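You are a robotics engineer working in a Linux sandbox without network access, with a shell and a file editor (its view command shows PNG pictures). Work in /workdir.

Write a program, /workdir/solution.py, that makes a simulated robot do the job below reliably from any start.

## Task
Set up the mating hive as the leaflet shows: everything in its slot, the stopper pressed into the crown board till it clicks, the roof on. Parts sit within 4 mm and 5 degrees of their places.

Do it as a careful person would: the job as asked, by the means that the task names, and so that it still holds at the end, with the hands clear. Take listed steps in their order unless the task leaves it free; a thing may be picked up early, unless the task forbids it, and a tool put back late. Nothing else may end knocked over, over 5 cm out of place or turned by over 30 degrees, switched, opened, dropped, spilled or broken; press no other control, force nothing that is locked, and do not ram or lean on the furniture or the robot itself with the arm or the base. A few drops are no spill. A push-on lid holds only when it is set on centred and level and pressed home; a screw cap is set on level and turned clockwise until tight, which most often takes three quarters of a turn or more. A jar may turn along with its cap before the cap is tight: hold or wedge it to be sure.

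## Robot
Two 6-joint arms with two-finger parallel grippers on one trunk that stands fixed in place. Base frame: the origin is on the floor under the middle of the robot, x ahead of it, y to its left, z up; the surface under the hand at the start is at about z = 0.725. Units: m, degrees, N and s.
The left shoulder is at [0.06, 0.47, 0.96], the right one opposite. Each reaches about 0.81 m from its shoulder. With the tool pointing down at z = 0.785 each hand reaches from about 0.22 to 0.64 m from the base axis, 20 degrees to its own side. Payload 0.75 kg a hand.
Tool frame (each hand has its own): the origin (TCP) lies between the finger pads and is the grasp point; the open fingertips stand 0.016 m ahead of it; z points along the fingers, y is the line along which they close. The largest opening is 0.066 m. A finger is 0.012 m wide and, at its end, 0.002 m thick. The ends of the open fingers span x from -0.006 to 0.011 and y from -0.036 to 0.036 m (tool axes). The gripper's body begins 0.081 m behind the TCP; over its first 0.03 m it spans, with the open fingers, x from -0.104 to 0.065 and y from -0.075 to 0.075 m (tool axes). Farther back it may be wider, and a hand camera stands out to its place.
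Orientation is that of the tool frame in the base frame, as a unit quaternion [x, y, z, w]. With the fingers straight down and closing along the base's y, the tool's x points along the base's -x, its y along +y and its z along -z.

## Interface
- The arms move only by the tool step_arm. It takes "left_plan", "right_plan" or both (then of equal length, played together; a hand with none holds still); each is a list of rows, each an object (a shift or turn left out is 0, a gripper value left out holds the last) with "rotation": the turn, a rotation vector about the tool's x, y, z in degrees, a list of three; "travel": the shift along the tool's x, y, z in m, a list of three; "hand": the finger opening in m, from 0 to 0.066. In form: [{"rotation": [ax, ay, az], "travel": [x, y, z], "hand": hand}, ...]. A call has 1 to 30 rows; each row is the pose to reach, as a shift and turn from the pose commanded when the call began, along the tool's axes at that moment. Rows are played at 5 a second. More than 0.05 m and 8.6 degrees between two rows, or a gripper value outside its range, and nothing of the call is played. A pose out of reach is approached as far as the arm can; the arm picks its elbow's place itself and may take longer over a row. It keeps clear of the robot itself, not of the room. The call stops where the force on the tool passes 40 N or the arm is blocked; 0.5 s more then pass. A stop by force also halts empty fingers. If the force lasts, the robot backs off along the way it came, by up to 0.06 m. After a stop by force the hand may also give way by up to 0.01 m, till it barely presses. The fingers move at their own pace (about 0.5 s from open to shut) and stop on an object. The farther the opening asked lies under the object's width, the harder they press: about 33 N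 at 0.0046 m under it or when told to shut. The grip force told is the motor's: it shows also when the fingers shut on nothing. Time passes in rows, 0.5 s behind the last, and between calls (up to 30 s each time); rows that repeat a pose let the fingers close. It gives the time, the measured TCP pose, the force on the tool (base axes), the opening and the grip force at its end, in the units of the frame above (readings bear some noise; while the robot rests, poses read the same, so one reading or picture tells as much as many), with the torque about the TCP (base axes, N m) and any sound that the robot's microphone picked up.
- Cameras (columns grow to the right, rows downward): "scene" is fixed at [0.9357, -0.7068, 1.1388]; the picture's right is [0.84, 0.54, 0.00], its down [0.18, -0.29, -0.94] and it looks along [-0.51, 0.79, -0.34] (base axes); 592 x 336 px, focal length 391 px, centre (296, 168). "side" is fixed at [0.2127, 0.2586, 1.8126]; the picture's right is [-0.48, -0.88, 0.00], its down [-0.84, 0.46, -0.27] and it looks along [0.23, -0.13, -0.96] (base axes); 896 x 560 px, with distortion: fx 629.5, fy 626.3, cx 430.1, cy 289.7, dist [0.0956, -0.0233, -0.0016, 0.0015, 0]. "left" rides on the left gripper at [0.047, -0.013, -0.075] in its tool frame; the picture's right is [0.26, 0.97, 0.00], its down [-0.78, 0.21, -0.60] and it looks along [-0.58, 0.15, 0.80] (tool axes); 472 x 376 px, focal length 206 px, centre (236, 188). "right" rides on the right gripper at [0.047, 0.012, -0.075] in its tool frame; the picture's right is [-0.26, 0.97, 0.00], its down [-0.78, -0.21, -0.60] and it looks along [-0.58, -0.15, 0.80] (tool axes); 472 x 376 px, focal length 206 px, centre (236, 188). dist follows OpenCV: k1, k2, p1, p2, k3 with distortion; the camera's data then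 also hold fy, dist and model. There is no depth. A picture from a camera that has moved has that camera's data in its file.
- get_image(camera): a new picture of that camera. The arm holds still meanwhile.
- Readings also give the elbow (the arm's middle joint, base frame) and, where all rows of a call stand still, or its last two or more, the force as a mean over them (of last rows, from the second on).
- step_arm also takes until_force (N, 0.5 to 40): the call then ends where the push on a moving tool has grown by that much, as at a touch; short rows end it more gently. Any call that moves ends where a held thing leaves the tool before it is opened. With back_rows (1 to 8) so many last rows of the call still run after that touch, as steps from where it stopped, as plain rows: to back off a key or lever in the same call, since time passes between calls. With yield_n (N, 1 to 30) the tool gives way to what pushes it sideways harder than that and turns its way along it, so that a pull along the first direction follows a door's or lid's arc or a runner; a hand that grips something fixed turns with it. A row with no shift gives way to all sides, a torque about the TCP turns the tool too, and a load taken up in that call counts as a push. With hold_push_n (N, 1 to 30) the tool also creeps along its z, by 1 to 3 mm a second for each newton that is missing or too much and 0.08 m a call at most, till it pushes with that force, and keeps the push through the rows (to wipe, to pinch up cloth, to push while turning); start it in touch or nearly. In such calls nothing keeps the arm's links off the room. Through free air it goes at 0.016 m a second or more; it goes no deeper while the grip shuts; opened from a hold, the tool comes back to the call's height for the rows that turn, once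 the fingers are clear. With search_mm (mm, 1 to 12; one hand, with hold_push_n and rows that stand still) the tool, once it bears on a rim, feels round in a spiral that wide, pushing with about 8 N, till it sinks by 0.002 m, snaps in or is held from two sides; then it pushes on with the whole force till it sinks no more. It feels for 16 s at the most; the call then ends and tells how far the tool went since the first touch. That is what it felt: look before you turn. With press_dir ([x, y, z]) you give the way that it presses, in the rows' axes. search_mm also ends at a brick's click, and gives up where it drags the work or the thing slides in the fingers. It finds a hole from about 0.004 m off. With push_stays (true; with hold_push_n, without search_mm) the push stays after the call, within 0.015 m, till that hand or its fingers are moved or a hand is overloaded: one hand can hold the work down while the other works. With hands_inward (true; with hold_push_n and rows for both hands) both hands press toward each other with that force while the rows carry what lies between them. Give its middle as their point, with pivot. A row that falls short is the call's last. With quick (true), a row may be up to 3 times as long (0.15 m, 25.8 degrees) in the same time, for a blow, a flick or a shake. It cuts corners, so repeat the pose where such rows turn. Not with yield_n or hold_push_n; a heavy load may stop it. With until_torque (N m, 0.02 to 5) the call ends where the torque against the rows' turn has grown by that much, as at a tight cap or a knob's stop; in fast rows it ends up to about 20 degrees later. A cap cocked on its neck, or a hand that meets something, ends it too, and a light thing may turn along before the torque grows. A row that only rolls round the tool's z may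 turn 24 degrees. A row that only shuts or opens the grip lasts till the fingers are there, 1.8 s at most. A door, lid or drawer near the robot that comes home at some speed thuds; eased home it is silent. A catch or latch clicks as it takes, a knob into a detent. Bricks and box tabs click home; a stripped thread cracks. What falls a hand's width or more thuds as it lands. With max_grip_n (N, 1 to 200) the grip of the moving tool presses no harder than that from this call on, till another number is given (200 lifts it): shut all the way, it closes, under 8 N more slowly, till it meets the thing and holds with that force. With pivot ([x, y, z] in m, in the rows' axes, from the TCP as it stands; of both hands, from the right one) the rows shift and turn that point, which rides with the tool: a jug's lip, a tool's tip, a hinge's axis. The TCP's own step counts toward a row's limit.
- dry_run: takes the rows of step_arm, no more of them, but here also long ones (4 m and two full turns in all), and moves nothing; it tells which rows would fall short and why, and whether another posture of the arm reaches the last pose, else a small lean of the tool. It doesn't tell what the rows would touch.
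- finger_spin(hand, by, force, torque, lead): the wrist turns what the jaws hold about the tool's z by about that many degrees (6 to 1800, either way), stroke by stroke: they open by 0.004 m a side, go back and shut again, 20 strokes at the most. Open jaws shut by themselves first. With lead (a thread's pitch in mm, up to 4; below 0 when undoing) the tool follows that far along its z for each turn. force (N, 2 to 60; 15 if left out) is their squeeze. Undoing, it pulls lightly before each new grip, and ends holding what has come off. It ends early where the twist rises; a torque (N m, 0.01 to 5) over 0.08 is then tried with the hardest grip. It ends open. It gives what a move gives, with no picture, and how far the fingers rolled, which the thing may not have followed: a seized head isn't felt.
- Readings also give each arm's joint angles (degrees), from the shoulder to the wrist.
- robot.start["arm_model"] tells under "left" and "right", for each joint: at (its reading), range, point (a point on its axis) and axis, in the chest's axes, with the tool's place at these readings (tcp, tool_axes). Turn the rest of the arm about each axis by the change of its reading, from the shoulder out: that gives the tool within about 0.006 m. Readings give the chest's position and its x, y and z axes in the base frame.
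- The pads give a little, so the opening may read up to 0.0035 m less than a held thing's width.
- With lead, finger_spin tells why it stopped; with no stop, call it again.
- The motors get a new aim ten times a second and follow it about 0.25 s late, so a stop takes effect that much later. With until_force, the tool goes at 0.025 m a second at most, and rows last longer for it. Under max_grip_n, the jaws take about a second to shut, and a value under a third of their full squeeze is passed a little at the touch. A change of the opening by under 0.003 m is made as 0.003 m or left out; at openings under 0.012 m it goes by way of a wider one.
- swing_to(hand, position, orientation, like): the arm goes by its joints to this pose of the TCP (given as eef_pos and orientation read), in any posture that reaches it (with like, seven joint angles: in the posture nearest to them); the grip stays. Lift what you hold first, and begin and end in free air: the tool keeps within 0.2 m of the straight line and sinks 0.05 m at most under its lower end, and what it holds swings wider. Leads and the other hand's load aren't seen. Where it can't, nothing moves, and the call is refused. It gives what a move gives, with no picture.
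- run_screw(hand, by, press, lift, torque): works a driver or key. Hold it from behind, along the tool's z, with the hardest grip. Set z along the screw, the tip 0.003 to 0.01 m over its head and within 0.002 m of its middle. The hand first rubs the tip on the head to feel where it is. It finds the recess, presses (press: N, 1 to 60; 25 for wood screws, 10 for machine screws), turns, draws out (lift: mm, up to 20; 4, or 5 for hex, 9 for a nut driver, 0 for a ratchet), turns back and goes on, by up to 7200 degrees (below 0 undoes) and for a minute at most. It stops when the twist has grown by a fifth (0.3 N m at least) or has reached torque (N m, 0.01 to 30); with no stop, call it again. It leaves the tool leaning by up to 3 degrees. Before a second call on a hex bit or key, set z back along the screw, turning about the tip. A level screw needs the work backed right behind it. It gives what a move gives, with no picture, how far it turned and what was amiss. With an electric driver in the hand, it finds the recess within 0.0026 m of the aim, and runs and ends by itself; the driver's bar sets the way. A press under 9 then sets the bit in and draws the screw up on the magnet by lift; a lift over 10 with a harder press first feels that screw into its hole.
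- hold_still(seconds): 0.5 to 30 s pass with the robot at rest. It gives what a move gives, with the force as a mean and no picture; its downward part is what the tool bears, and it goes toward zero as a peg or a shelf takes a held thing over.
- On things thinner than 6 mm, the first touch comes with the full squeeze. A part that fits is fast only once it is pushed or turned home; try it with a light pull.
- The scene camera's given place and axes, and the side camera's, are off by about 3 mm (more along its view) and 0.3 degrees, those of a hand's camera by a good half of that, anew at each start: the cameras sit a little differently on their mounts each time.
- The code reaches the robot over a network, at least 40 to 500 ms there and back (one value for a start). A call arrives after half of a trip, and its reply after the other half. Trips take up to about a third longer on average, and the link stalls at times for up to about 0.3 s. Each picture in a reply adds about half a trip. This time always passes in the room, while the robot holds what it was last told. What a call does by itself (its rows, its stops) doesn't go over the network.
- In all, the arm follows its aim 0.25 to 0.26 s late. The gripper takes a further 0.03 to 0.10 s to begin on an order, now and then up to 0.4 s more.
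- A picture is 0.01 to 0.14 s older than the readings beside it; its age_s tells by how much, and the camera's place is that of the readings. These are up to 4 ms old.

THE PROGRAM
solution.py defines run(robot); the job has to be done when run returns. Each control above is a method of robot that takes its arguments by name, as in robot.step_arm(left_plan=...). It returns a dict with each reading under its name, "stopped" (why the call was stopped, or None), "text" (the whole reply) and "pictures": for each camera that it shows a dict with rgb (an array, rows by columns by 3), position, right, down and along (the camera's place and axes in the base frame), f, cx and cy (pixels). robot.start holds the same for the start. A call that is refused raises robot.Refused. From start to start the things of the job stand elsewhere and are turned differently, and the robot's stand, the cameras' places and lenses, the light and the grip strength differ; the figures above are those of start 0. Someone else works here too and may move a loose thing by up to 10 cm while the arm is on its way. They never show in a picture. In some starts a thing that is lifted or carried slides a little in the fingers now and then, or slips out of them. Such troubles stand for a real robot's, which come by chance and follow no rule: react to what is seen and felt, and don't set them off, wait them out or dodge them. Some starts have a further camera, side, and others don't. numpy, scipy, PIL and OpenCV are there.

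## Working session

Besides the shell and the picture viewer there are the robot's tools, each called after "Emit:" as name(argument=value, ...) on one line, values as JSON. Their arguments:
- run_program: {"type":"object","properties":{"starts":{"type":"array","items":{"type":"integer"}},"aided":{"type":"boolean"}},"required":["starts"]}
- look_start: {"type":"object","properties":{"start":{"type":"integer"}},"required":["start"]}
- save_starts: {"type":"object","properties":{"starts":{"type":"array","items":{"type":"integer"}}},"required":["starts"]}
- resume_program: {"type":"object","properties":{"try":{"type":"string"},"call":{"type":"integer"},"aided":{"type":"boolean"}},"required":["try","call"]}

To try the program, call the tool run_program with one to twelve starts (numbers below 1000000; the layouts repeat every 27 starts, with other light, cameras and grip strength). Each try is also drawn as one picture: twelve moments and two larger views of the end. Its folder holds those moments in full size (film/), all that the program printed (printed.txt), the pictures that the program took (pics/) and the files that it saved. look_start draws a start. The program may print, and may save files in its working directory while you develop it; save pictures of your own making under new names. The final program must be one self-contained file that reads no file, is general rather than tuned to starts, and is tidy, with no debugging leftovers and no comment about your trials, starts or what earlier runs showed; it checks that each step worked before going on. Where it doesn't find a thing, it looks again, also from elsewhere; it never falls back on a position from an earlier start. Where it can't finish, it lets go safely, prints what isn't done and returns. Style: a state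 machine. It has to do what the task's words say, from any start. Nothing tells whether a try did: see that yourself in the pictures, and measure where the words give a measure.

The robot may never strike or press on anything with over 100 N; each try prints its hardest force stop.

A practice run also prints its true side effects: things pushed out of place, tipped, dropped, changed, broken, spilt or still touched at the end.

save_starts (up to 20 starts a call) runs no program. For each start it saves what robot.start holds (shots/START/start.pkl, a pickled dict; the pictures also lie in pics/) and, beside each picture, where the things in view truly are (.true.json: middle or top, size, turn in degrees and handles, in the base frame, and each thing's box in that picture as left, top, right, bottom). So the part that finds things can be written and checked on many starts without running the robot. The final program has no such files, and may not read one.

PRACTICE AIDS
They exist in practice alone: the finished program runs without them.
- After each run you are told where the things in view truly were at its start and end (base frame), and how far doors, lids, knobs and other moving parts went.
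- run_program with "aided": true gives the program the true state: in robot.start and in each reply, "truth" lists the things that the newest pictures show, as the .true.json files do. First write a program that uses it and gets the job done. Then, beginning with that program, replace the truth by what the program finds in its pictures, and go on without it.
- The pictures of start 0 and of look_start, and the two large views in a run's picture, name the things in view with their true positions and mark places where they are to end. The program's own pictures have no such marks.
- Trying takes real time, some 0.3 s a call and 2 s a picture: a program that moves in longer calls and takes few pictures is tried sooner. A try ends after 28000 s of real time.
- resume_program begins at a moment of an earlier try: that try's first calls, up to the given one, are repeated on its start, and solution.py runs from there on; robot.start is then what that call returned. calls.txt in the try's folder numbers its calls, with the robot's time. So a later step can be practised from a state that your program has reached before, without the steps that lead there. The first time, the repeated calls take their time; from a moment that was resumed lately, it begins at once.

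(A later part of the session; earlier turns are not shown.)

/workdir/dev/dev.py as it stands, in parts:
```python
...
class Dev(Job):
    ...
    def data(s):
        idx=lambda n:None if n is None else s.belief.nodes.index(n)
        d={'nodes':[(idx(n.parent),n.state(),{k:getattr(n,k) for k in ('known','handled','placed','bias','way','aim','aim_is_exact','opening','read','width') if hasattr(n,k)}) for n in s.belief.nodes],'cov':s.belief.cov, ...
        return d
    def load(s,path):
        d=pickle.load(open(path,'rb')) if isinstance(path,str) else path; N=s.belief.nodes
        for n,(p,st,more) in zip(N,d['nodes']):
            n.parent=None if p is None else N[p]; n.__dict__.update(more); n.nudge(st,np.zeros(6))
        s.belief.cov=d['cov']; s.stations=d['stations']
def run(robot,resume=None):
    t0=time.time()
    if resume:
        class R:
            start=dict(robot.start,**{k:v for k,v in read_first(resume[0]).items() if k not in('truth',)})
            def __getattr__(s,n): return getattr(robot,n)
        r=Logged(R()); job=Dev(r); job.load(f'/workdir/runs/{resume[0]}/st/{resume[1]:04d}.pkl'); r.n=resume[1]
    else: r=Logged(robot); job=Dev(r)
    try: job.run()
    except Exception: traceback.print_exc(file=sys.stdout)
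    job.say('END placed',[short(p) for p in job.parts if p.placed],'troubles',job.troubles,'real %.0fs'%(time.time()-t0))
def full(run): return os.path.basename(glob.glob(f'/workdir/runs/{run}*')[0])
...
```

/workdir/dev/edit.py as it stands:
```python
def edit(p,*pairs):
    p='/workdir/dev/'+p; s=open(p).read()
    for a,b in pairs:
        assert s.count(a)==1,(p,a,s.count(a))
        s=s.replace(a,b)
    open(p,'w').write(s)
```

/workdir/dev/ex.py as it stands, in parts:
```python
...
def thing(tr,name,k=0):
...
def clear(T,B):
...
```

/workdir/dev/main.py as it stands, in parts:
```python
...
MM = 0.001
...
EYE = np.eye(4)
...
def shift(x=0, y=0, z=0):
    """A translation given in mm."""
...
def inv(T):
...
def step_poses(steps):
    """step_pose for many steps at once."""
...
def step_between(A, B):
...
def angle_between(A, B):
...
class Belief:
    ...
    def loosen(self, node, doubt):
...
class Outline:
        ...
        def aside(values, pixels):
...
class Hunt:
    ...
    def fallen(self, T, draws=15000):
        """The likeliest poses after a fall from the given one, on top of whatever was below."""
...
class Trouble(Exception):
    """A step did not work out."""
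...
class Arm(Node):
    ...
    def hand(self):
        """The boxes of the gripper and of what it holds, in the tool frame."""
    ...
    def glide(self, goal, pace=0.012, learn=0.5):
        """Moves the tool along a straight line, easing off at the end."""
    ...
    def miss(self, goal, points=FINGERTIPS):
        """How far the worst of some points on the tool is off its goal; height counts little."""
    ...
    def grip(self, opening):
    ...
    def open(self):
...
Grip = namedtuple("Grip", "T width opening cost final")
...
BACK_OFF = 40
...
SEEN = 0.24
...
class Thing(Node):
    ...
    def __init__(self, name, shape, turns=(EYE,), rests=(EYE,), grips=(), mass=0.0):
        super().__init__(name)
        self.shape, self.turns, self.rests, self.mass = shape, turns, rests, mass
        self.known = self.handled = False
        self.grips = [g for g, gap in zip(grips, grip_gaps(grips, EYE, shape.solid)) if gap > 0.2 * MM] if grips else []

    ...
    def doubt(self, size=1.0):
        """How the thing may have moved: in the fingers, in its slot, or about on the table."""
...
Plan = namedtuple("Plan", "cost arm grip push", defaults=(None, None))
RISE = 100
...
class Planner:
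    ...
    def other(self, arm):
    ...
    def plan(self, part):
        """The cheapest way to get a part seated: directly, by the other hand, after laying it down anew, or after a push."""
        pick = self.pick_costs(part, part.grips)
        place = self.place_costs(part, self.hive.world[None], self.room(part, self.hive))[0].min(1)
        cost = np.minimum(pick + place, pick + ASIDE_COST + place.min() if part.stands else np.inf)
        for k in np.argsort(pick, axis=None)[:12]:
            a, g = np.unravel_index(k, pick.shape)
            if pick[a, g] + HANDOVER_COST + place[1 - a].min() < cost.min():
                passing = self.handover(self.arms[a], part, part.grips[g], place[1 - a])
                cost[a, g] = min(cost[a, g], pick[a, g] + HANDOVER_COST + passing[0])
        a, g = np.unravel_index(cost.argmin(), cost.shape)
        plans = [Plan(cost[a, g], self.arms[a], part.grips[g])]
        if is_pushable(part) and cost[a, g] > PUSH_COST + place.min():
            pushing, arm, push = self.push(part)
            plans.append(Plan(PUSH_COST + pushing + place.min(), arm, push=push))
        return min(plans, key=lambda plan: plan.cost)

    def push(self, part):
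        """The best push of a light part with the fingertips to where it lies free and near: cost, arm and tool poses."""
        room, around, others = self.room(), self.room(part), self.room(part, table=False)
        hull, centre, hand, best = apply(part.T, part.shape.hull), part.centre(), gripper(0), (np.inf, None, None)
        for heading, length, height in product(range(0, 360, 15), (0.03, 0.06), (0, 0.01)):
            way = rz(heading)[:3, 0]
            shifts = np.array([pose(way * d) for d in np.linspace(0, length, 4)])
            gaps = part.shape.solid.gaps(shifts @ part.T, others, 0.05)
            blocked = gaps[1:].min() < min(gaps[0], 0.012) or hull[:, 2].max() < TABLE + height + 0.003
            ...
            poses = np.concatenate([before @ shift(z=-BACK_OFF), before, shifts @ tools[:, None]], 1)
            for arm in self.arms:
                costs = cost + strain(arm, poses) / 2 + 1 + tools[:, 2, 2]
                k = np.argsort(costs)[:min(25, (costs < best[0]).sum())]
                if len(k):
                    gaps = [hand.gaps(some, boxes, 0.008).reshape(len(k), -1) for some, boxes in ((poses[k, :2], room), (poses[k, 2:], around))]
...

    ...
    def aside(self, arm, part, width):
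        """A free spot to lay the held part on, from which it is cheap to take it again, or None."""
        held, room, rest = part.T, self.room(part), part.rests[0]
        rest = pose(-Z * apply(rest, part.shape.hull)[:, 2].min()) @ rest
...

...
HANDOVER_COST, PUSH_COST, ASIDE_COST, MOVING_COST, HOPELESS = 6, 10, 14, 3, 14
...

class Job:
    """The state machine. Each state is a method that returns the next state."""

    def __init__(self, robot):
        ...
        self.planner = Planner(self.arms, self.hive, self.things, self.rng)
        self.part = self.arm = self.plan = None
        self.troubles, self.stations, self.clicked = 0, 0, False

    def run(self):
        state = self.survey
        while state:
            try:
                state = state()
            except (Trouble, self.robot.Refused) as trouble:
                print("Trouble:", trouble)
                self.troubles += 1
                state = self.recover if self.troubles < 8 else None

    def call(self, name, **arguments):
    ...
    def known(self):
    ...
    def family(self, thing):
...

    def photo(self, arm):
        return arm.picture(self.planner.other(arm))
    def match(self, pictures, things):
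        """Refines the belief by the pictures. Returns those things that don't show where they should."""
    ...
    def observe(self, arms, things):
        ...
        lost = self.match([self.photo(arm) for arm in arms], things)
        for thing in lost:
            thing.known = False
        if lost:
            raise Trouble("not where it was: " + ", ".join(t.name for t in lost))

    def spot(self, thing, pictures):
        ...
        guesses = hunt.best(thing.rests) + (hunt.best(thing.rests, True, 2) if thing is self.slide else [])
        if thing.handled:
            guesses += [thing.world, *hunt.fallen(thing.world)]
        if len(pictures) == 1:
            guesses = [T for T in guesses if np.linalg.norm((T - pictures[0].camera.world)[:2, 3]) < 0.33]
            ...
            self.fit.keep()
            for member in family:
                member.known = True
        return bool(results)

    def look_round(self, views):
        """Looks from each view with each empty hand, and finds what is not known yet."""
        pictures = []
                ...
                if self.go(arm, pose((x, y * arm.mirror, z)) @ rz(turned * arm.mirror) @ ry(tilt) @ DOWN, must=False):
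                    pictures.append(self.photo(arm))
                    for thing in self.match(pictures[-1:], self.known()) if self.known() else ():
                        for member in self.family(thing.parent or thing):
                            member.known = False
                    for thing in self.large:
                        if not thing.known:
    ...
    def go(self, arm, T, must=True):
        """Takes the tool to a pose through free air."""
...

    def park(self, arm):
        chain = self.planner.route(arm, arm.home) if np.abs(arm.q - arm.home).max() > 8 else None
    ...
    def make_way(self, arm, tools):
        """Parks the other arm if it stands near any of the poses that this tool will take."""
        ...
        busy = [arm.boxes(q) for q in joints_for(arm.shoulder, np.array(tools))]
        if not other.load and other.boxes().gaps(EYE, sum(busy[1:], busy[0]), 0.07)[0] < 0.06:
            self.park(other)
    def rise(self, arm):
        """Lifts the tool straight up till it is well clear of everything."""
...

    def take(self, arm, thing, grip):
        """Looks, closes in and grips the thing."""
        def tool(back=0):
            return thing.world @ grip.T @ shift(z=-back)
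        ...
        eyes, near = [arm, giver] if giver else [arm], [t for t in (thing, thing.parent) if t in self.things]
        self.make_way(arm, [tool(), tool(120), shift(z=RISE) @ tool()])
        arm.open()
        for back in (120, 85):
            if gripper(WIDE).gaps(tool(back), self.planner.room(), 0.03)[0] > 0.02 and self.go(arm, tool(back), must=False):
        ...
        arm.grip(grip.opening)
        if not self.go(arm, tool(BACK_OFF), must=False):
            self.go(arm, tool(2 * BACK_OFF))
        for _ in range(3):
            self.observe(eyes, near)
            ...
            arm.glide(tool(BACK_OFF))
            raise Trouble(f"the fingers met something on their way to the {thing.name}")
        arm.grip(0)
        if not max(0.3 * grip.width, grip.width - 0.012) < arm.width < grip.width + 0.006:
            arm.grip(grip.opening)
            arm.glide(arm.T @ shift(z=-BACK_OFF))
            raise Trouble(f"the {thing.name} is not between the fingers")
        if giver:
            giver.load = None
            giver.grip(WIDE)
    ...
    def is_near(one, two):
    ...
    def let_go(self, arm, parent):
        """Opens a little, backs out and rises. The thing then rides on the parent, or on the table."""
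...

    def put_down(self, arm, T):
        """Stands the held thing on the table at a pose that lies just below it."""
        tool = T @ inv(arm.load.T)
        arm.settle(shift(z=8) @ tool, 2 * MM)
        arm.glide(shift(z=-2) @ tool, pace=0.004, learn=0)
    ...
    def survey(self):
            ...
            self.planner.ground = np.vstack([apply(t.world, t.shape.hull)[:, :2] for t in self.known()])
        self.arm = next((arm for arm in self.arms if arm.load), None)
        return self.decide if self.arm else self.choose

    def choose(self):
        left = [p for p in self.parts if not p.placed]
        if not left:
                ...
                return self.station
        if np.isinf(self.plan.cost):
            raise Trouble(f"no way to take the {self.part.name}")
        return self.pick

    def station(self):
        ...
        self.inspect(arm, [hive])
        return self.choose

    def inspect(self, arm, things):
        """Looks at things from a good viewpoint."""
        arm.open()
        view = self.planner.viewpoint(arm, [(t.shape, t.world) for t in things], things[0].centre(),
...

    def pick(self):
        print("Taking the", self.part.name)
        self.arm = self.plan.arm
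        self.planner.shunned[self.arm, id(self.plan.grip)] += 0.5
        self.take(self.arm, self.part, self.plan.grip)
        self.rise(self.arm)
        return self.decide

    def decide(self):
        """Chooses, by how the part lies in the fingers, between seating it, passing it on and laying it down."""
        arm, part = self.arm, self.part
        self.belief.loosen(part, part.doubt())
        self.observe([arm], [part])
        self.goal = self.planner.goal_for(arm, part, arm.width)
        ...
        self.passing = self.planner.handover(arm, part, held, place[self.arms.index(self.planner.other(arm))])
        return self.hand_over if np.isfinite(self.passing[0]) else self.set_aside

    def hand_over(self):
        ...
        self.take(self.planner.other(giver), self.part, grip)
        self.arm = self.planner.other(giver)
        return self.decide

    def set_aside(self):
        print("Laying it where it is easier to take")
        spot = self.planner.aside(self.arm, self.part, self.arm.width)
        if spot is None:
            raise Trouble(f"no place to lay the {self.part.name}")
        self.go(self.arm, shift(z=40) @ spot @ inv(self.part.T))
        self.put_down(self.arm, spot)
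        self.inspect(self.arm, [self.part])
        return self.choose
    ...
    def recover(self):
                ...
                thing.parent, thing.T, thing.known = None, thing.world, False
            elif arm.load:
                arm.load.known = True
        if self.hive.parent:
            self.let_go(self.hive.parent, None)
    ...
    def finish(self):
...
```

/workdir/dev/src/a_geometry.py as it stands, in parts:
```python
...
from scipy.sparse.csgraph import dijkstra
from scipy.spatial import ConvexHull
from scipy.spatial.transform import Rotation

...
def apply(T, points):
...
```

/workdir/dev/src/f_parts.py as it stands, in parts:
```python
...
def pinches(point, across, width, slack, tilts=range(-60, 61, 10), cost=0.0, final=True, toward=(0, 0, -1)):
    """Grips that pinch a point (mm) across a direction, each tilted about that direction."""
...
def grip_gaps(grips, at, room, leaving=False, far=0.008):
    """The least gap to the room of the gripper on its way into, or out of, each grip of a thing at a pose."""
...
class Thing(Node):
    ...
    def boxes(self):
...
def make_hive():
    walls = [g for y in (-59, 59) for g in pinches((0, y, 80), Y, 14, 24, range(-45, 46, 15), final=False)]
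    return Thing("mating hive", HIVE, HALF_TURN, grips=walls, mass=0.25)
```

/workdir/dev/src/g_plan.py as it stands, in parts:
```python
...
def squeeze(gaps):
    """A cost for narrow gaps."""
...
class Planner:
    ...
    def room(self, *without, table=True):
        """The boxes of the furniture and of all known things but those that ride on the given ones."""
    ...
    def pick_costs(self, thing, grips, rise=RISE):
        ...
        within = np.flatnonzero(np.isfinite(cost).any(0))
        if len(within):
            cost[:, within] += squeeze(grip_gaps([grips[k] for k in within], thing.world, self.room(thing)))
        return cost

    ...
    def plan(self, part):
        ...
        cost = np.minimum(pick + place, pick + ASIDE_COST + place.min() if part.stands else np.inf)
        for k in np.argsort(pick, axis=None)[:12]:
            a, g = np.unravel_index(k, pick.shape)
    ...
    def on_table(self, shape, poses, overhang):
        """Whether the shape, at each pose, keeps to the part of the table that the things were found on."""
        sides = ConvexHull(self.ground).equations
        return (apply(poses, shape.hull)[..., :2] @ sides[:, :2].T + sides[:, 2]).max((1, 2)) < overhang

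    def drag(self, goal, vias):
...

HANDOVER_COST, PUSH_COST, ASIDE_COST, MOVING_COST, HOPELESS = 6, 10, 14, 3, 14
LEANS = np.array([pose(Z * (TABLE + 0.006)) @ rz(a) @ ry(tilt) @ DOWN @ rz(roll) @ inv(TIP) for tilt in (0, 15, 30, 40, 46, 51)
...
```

View /workdir/v/a.png

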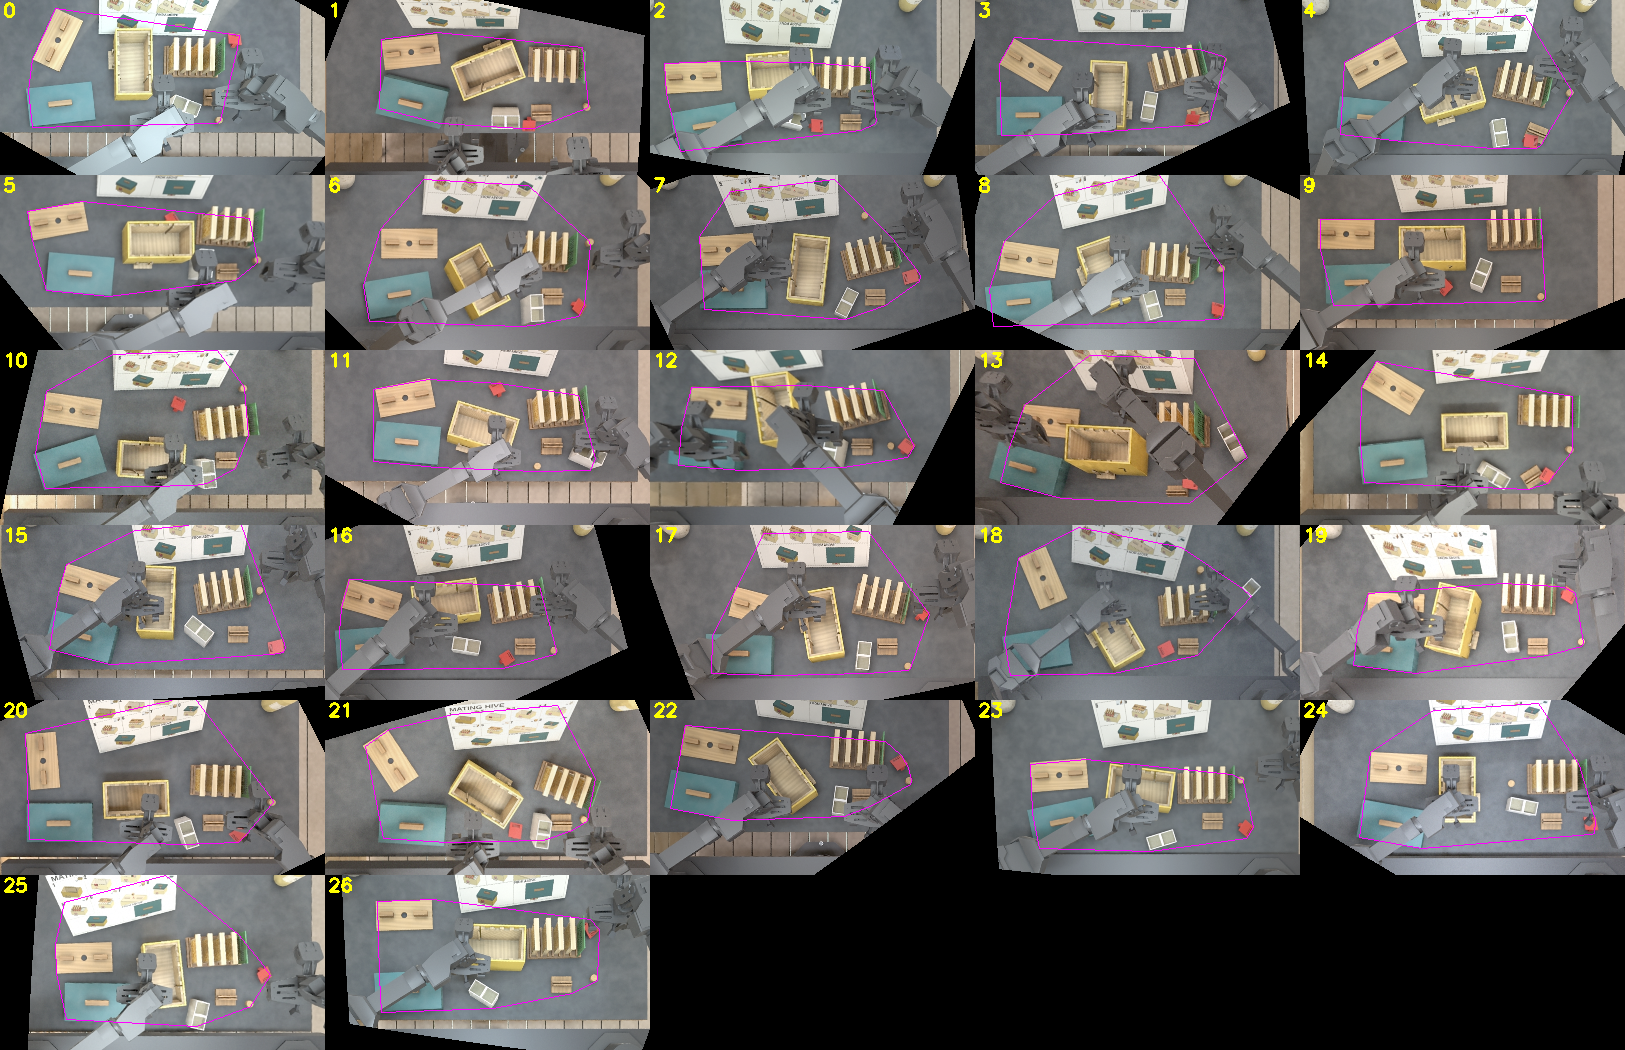

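```bash
cd /workdir/dev; python3 - <<'E'
from edit import edit
edit('src/g_plan.py',
('''        sides = ConvexHull(self.ground).equations
        return (apply(poses, shape.hull)[..., :2] @ sides[:, :2].T + sides[:, 2]).max((1, 2)) < overhang
''','''        corners = apply(poses, shape.hull)[..., :2]
        return np.all((corners > self.ground.min(0) - overhang) & (corners < self.ground.max(0) + overhang), (1, 2))
'''),
('''        if len(within):
            cost[:, within] += squeeze(grip_gaps([grips[k] for k in within], thing.world, self.room(thing)))
''','''        room = sum((t.boxes() for t in self.things if t.parent is thing), self.room(thing))
        if len(within):
            cost[:, within] += squeeze(grip_gaps([grips[k] for k in within], thing.world, room))
'''),
("        for k in np.argsort(pick, axis=None)[:12]:","        for k in np.argsort(pick + [4 * g.final for g in part.grips], axis=None)[:16]:"),
("HOPELESS = 6, 10, 14, 3, 14","HOPELESS = 6, 13, 14, 3, 14"))
edit('src/a_geometry.py',("from scipy.spatial import ConvexHull\n",""))
edit('src/f_parts.py',('''    walls = [g for y in (-59, 59) for g in pinches((0, y, 80), Y, 14, 24, range(-45, 46, 15), final=False)]
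''','''    places = [((x, y, 80), Y) for x in (0, -80, 80) for y in (-59, 59)] + [((x, 0, 80), X) for x in (-112, 112)]
    walls = [g for p, across in places for g in pinches(p, across, 14, 20, range(-45, 46, 15), abs(p[0]) / 80, False)]
'''))
E
grep -n ConvexHull src/*; sed -i '1a from scipy.spatial import ConvexHull' world.py; ./build.sh; (python3 p3.py 2 4 5 12 16 26 > /tmp/p3a.txt 2>&1 &); python3 p3.py 1 11 10 13 0 21 9 > /tmp/p3b.txt 2>&1; sleep 40; cat /tmp/p3a.txt /tmp/p3b.txt
```

```text
 2  6.8r  7.1r  0.2l  1.7l  7.1r  7.1r  8.1r  0.0l  1.8r  0.1l 7.9s
 4 [dragl39] [pushr 17.0]  9.3r  0.0r  0.0r  0.0r  0.0r  0.1r  1.3r  0.0l  0.0r  0.0l 12.8s
 5 [dragl18] 22.4l  0.0r  0.0r  0.6r  0.2r  3.5r  8.3r  0.0l  0.1r  0.0l 5.7s
12 [dragl27]  6.9r  0.2r  2.1r  0.5r  0.5r  1.4r  9.1r  0.0l  0.4r  0.0l 10.1s
16 [dragl41]  7.3l  7.2r  0.2l  3.7l  7.0r  2.3r  2.8r  0.0l  1.0r  0.1l 6.7s
26 [dragr33]  6.9r  0.0r  0.0r  0.2r  0.1r  0.5r  5.0r  1.1l  0.1r  2.7l 4.2s
 1 [dragl27]  7.8r  0.4r  1.5l  0.5r  0.5r  0.5r  2.8r  0.0l  0.4r  0.0l 2.9s
11 [dragl15] 17.6r  0.0r  0.0r  0.0r  0.0r  0.2r  2.3r  0.0l  0.4r  0.1l 6.3s
10 [dragl31] 10.9r  0.2r  1.0l  0.4r  0.4r  0.5r  2.8r  0.0l  0.4r  0.0l 10.1s
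13 [dragl32] 12.3r  0.0r  0.0r  0.0r  0.0r  0.1r  1.3r  0.0l  0.1r  0.0l 7.8s
 0 [dragl16]  7.8r  1.6r  0.2l  1.6r  1.2r  1.1r  2.9r  0.0l  0.9r  0.0l 5.0s
21 [dragl30]  8.3r  0.0r  0.2r  0.1r  0.1r  0.0r  1.0r  0.0l  0.0r  0.0l 7.5s
 9 [dragl16]  9.1r  4.3r  2.1l  2.5r  2.3r  3.3r  8.3r  0.0l  1.0r  0.0l 5.5s
```

```bash
cd /workdir/dev; python3 - <<'E'
from edit import edit
edit('src/h_job.py',
('''        self.part = self.arm = self.plan = None
        self.troubles, self.stations, self.clicked = 0, 0, False

    def run(self):
        state = self.survey
        while state:
            try:
                state = state()
            except (Trouble, self.robot.Refused) as trouble:
                print("Trouble:", trouble)
                self.troubles += 1
                state = self.recover if self.troubles < 8 else None
''','''        self.part = self.arm = self.plan = self.drag = self.passing = self.goal = self.eyes = self.fit = None
        self.stations, self.clicked = 0, False

    def run(self):
        state, steps = self.survey, Counter()
        while state:
            steps[self.part] += 1
            patient = steps[self.part] < PATIENCE
            try:
                state = state() if patient else self.finish()
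            except (Trouble, self.robot.Refused) as trouble:
                print("Trouble:", trouble)
                state = self.recover if patient else None
'''),
('''

class Job:''','''PATIENCE = 50


class Job:'''),
('''    def photo(self, arm):''','''    def forget(self, things):
        for thing in things:
            for member in self.family(thing):
                member.known = False

    def photo(self, arm):'''),
('''        for thing in lost:
            thing.known = False
        if lost:
            raise Trouble("not where it was: " + ", ".join(t.name for t in lost))
''','''        self.forget(lost)
        if lost:
            raise Trouble("not where it was: " + ", ".join(t.name for t in lost))

    def glance(self, arm):
        """Takes a picture, and checks by it whatever stands on the table."""
        picture, things = self.photo(arm), [t for t in self.known() if t.parent in (None, self.rack)]
        if things:
            self.forget(self.match([picture], things))
        return picture
'''),
('''        if thing.handled:
            guesses += [thing.world, *hunt.fallen(thing.world)]
''','''        guesses += [thing.world] * thing.seen + (hunt.fallen(thing.world) if thing.handled else [])
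'''),
('''            for member in family:
                member.known = True
        return bool(results)
''','''            for member in family:
                member.known = member.seen = True
                if member.parent is self.rack and self.fit.due[member] > 60 and self.fit.share[member] < SEEN:
                    member.parent, member.T, member.known = None, member.world, False
        return bool(results)
'''),
('''                    pictures.append(self.photo(arm))
                    for thing in self.match(pictures[-1:], self.known()) if self.known() else ():
                        for member in self.family(thing.parent or thing):
                            member.known = False
''','''                    pictures.append(self.glance(arm))
'''),
('''                pictures.append(self.photo(arm))
                self.match(pictures[-1:], self.known())
                if len(pictures) > 1 and self.spot(thing, pictures):
                    return
''','''                pictures.append(self.glance(arm))
                for lost in self.things if len(pictures) > 1 else ():
                    if not lost.known and lost.seen and self.is_near(lost, thing):
                        self.spot(lost, pictures)
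                if thing.known:
                    return
'''),
('''        if not other.load and other.boxes().gaps(''','''        if other.boxes().gaps('''),
('''    def take(self, arm, thing, grip):
        """Looks, closes in and grips the thing."""
''','''    def close_in(self, arm, thing, grip):
        """Brings the fingers, by sight, to their place at a thing."""
'''),
('''        self.make_way(arm, [tool(), tool(120), shift(z=RISE) @ tool()])
        arm.open()
''','''        if not giver:
            self.make_way(arm, [tool(), tool(120), shift(z=RISE) @ tool()])
        arm.open()
'''),
('''        if not self.go(arm, tool(BACK_OFF), must=False):
            self.go(arm, tool(2 * BACK_OFF))
''','''        if not self.slip_to(arm, tool(BACK_OFF)) and not self.go(arm, tool(BACK_OFF), must=False):
            self.go(arm, tool(2 * BACK_OFF))
'''),
('''            raise Trouble(f"the fingers met something on their way to the {thing.name}")
        arm.grip(0)
''','''            raise Trouble(f"the fingers met something on their way to the {thing.name}")

    def take(self, arm, thing, grip):
        """Grips a thing; the other hand lets it go if it held it."""
        giver = thing.parent if isinstance(thing.parent, Arm) else None
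        self.close_in(arm, thing, grip)
        arm.grip(0)
'''),
('''    def park(self, arm):''','''    def slip_to(self, arm, T):
        """Takes the tool to a nearby pose along a straight line, if that is free."""
        poses = arm.T @ step_poses(np.linspace(0, 1, 10)[:, None] * step_between(arm.T, T))
        gaps = arm.hand().gaps(poses, self.planner.room(arm) + self.planner.other(arm).boxes(), 0.008)
        free = arm.miss(T) < 0.12 and angle_between(arm.T, T) < 20 and gaps.min() >= max(gaps[-1] - MM, 2 * MM)
        if free:
            arm.glide(T, pace=0.016)
        return free

    def park(self, arm):'''),
('''        self.arm = next((arm for arm in self.arms if arm.load), None)
        return self.decide if self.arm else self.choose

    def choose(self):
''','''        return self.choose

    def choose(self):
        """Plans for the next part, and has the hive moved first where that helps."""
'''),
('''        if np.isinf(self.plan.cost):
            raise Trouble(f"no way to take the {self.part.name}")
        return self.pick
''','''        if isinstance(self.part.parent, Arm):
            return self.decide
        if np.isinf(self.plan.cost):
            self.forget([self.part])
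            raise Trouble(f"no way to take the {self.part.name}")
        return self.push if self.plan.push else self.pick
'''),
('''    def pick(self):''','''    def push(self):
        """Pushes the part along the table with the shut fingers; then it has to be found again."""
        arm, part, (heading, first, last) = self.plan.arm, self.part, self.plan.push
        print("Pushing the", part.name, "to where it is easier to take")
        self.planner.shunned.update([heading, part])
        self.close_in(arm, part, Grip(inv(part.world) @ first, 0, 0, 0, False))
        stroke = last @ inv(first)
        part.T, part.known, part.handled = stroke @ part.T, False, True
        arm.glide(stroke @ arm.T, pace=0.005, learn=0)
        arm.glide(arm.T @ shift(z=-BACK_OFF))
        return self.recover

    def pick(self):'''),
('''        arm, part = self.arm, self.part
        self.belief.loosen(part, part.doubt())
''','''        part = self.part
        arm = self.arm = part.parent
        self.belief.loosen(part, part.doubt())
'''),
('''        self.arm = self.plan.arm
        self.planner.shunned[self.arm, id(self.plan.grip)] += 0.5
        self.take(self.arm, self.part, self.plan.grip)
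        self.rise(self.arm)
''','''        self.planner.shunned[self.plan.arm, id(self.plan.grip)] += 0.5
        self.take(self.plan.arm, self.part, self.plan.grip)
        self.rise(self.plan.arm)
'''),
('''        return self.hand_over if np.isfinite(self.passing[0]) else self.set_aside
''','''        if np.isfinite(self.passing[0]):
            return self.hand_over
        if not part.stands:
            raise Trouble(f"the place of the {part.name} is out of reach")
        return self.set_aside
'''),
('''        self.arm = self.planner.other(giver)
        return self.decide
''','''        return self.decide
'''),
('''        spot = self.planner.aside(self.arm, self.part, self.arm.width)
        if spot is None:
            raise Trouble(f"no place to lay the {self.part.name}")
        self.go(self.arm, shift(z=40) @ spot @ inv(self.part.T))
        self.put_down(self.arm, spot)
''','''        self.put_down(self.arm)
'''),
('''    def put_down(self, arm, T):
        """Stands the held thing on the table at a pose that lies just below it."""
        tool = T @ inv(arm.load.T)
''','''    def put_down(self, arm):
        """Stands the held part on a free spot of the table."""
        spot = self.planner.aside(arm, arm.load, arm.width)
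        if spot is None:
            raise Trouble(f"no place to lay the {arm.load.name}")
        tool = spot @ inv(arm.load.T)
        self.go(arm, shift(z=40) @ tool)
'''),
('''            elif arm.load:
                arm.load.known = True
''','''            elif arm.load and not arm.load.known:
                self.belief.loosen(arm.load, arm.load.doubt(4))
                for member in self.family(arm.load):
                    member.known = True
'''),
('''        for arm in self.arms:
            self.park(arm)
        print("Done")
''','''        """Tells what is left, lays down what is held and gets the hands clear."""
        left = [part.name for part in self.parts if not part.placed]
        print("Not done: " + ", ".join(left) if left else "The hive is set up")
        for arm in self.arms:
            if arm.load is self.hive:
                self.let_go(arm, None)
            elif arm.load:
                self.put_down(arm)
            self.rise(arm)
            self.park(arm)
'''))
edit('src/f_parts.py',("self.known = self.handled = False","self.known = self.seen = self.handled = False"))
edit('src/g_plan.py',("held, room, rest = part.T, self.room(part), part.rests[0]","held, room, rest = part.T, self.room(part), part.rests[0] if part.stands else EYE"),
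("plans.append(Plan(PUSH_COST + pushing + place.min(), arm, push=push))","plans.append(Plan(PUSH_COST + pushing + place.min() + self.shunned[part], arm, push=push))"))
edit('dev.py',("('known','handled',","('known','seen','handled',"),
("s.belief.cov=d['cov']; s.stations=d['stations']","s.belief.cov=d['cov']; s.stations=d['stations']; s.planner.ground=d.get('ground')\n        for t in s.things: t.seen=t.seen or t.known"),
("'stations':s.stations}","'stations':s.stations,'ground':s.planner.ground}"),
("'troubles',job.troubles,",""))
E
./build.sh; python3 -m pyflakes main.py; ./stub.sh
```

```text
python3.13: No module named pyflakes
```

```bash
cd /workdir/dev; cat > lint.py <<'E'
import ast,builtins,symtable,re,sys
src=open('main.py').read(); import main
def walk(t):
    for s in t.get_symbols():
        if t.get_type()!='module' and s.is_global() and s.is_referenced() and not hasattr(main,s.get_name()) and not hasattr(builtins,s.get_name()): print('undefined',t.get_name(),s.get_name())
        if str(t.get_type())=='function' and s.is_local() and not s.is_referenced() and not s.get_name().startswith(('_','.')) and s.get_name()!='self' and not any(s.get_name() in [x.get_name() for x in c.get_symbols()] for c in t.get_children()): print('unused',t.get_name(),s.get_name())
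    for c in t.get_children(): walk(c)
walk(symtable.symtable(src,'m','exec'))
T=ast.parse(src)
names={n.name for n in ast.walk(T) if isinstance(n,(ast.FunctionDef,ast.ClassDef))}|{x.id for n in T.body if isinstance(n,ast.Assign) for t in n.targets for x in ast.walk(t) if isinstance(x,ast.Name)}|{n.attr for n in ast.walk(T) if isinstance(n,ast.Attribute) and isinstance(n.ctx,ast.Store)}
for n in names:
    if len(re.findall(r'\b%s\b'%n,src))<2 and not n.startswith('__'): print('used once',n)
for n in ast.walk(T):
    if isinstance(n,ast.Attribute) and isinstance(n.value,(ast.Name,ast.Attribute)) and ast.unparse(n.value) in('self','arm','self.planner','part','thing','giver') and n.attr not in names and n.attr not in('STEP','TRUST','SHAKE','WAYS'): print('attr?',ast.unparse(n),n.lineno)
print('long lines',sum(len(l)>140 for l in src.split('\n')),'lines',src.count('\n'))
E
python3 lint.py
```

```text
unused finger_section z
unused gripper opening
unused gripper x0
unused gripper x1
unused gripper outer
unused gripper inner
unused finger_hulls opening
unused finger_hulls s
unused finger_hulls z
unused finger_hulls y0
unused finger_hulls y1
unused cast lo
unused cast hi
unused pinches point
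unused pinches width
unused pinches slack
unused pinches tilts
unused pinches cost
unused pinches final
unused pinches toward
unused grip_gaps leaving
unused __init__ place
unused make_slide middle
unused make_parts bar
unused lookouts tilts
unused viewpoint points
unused viewpoint along
unused pick_costs way
unused pick_costs arm
unused place_costs way
unused place_costs cost
unused push hand
unused goal_for room
unused drag poses
unused family thing
used once force
long lines 2 lines 2133
```

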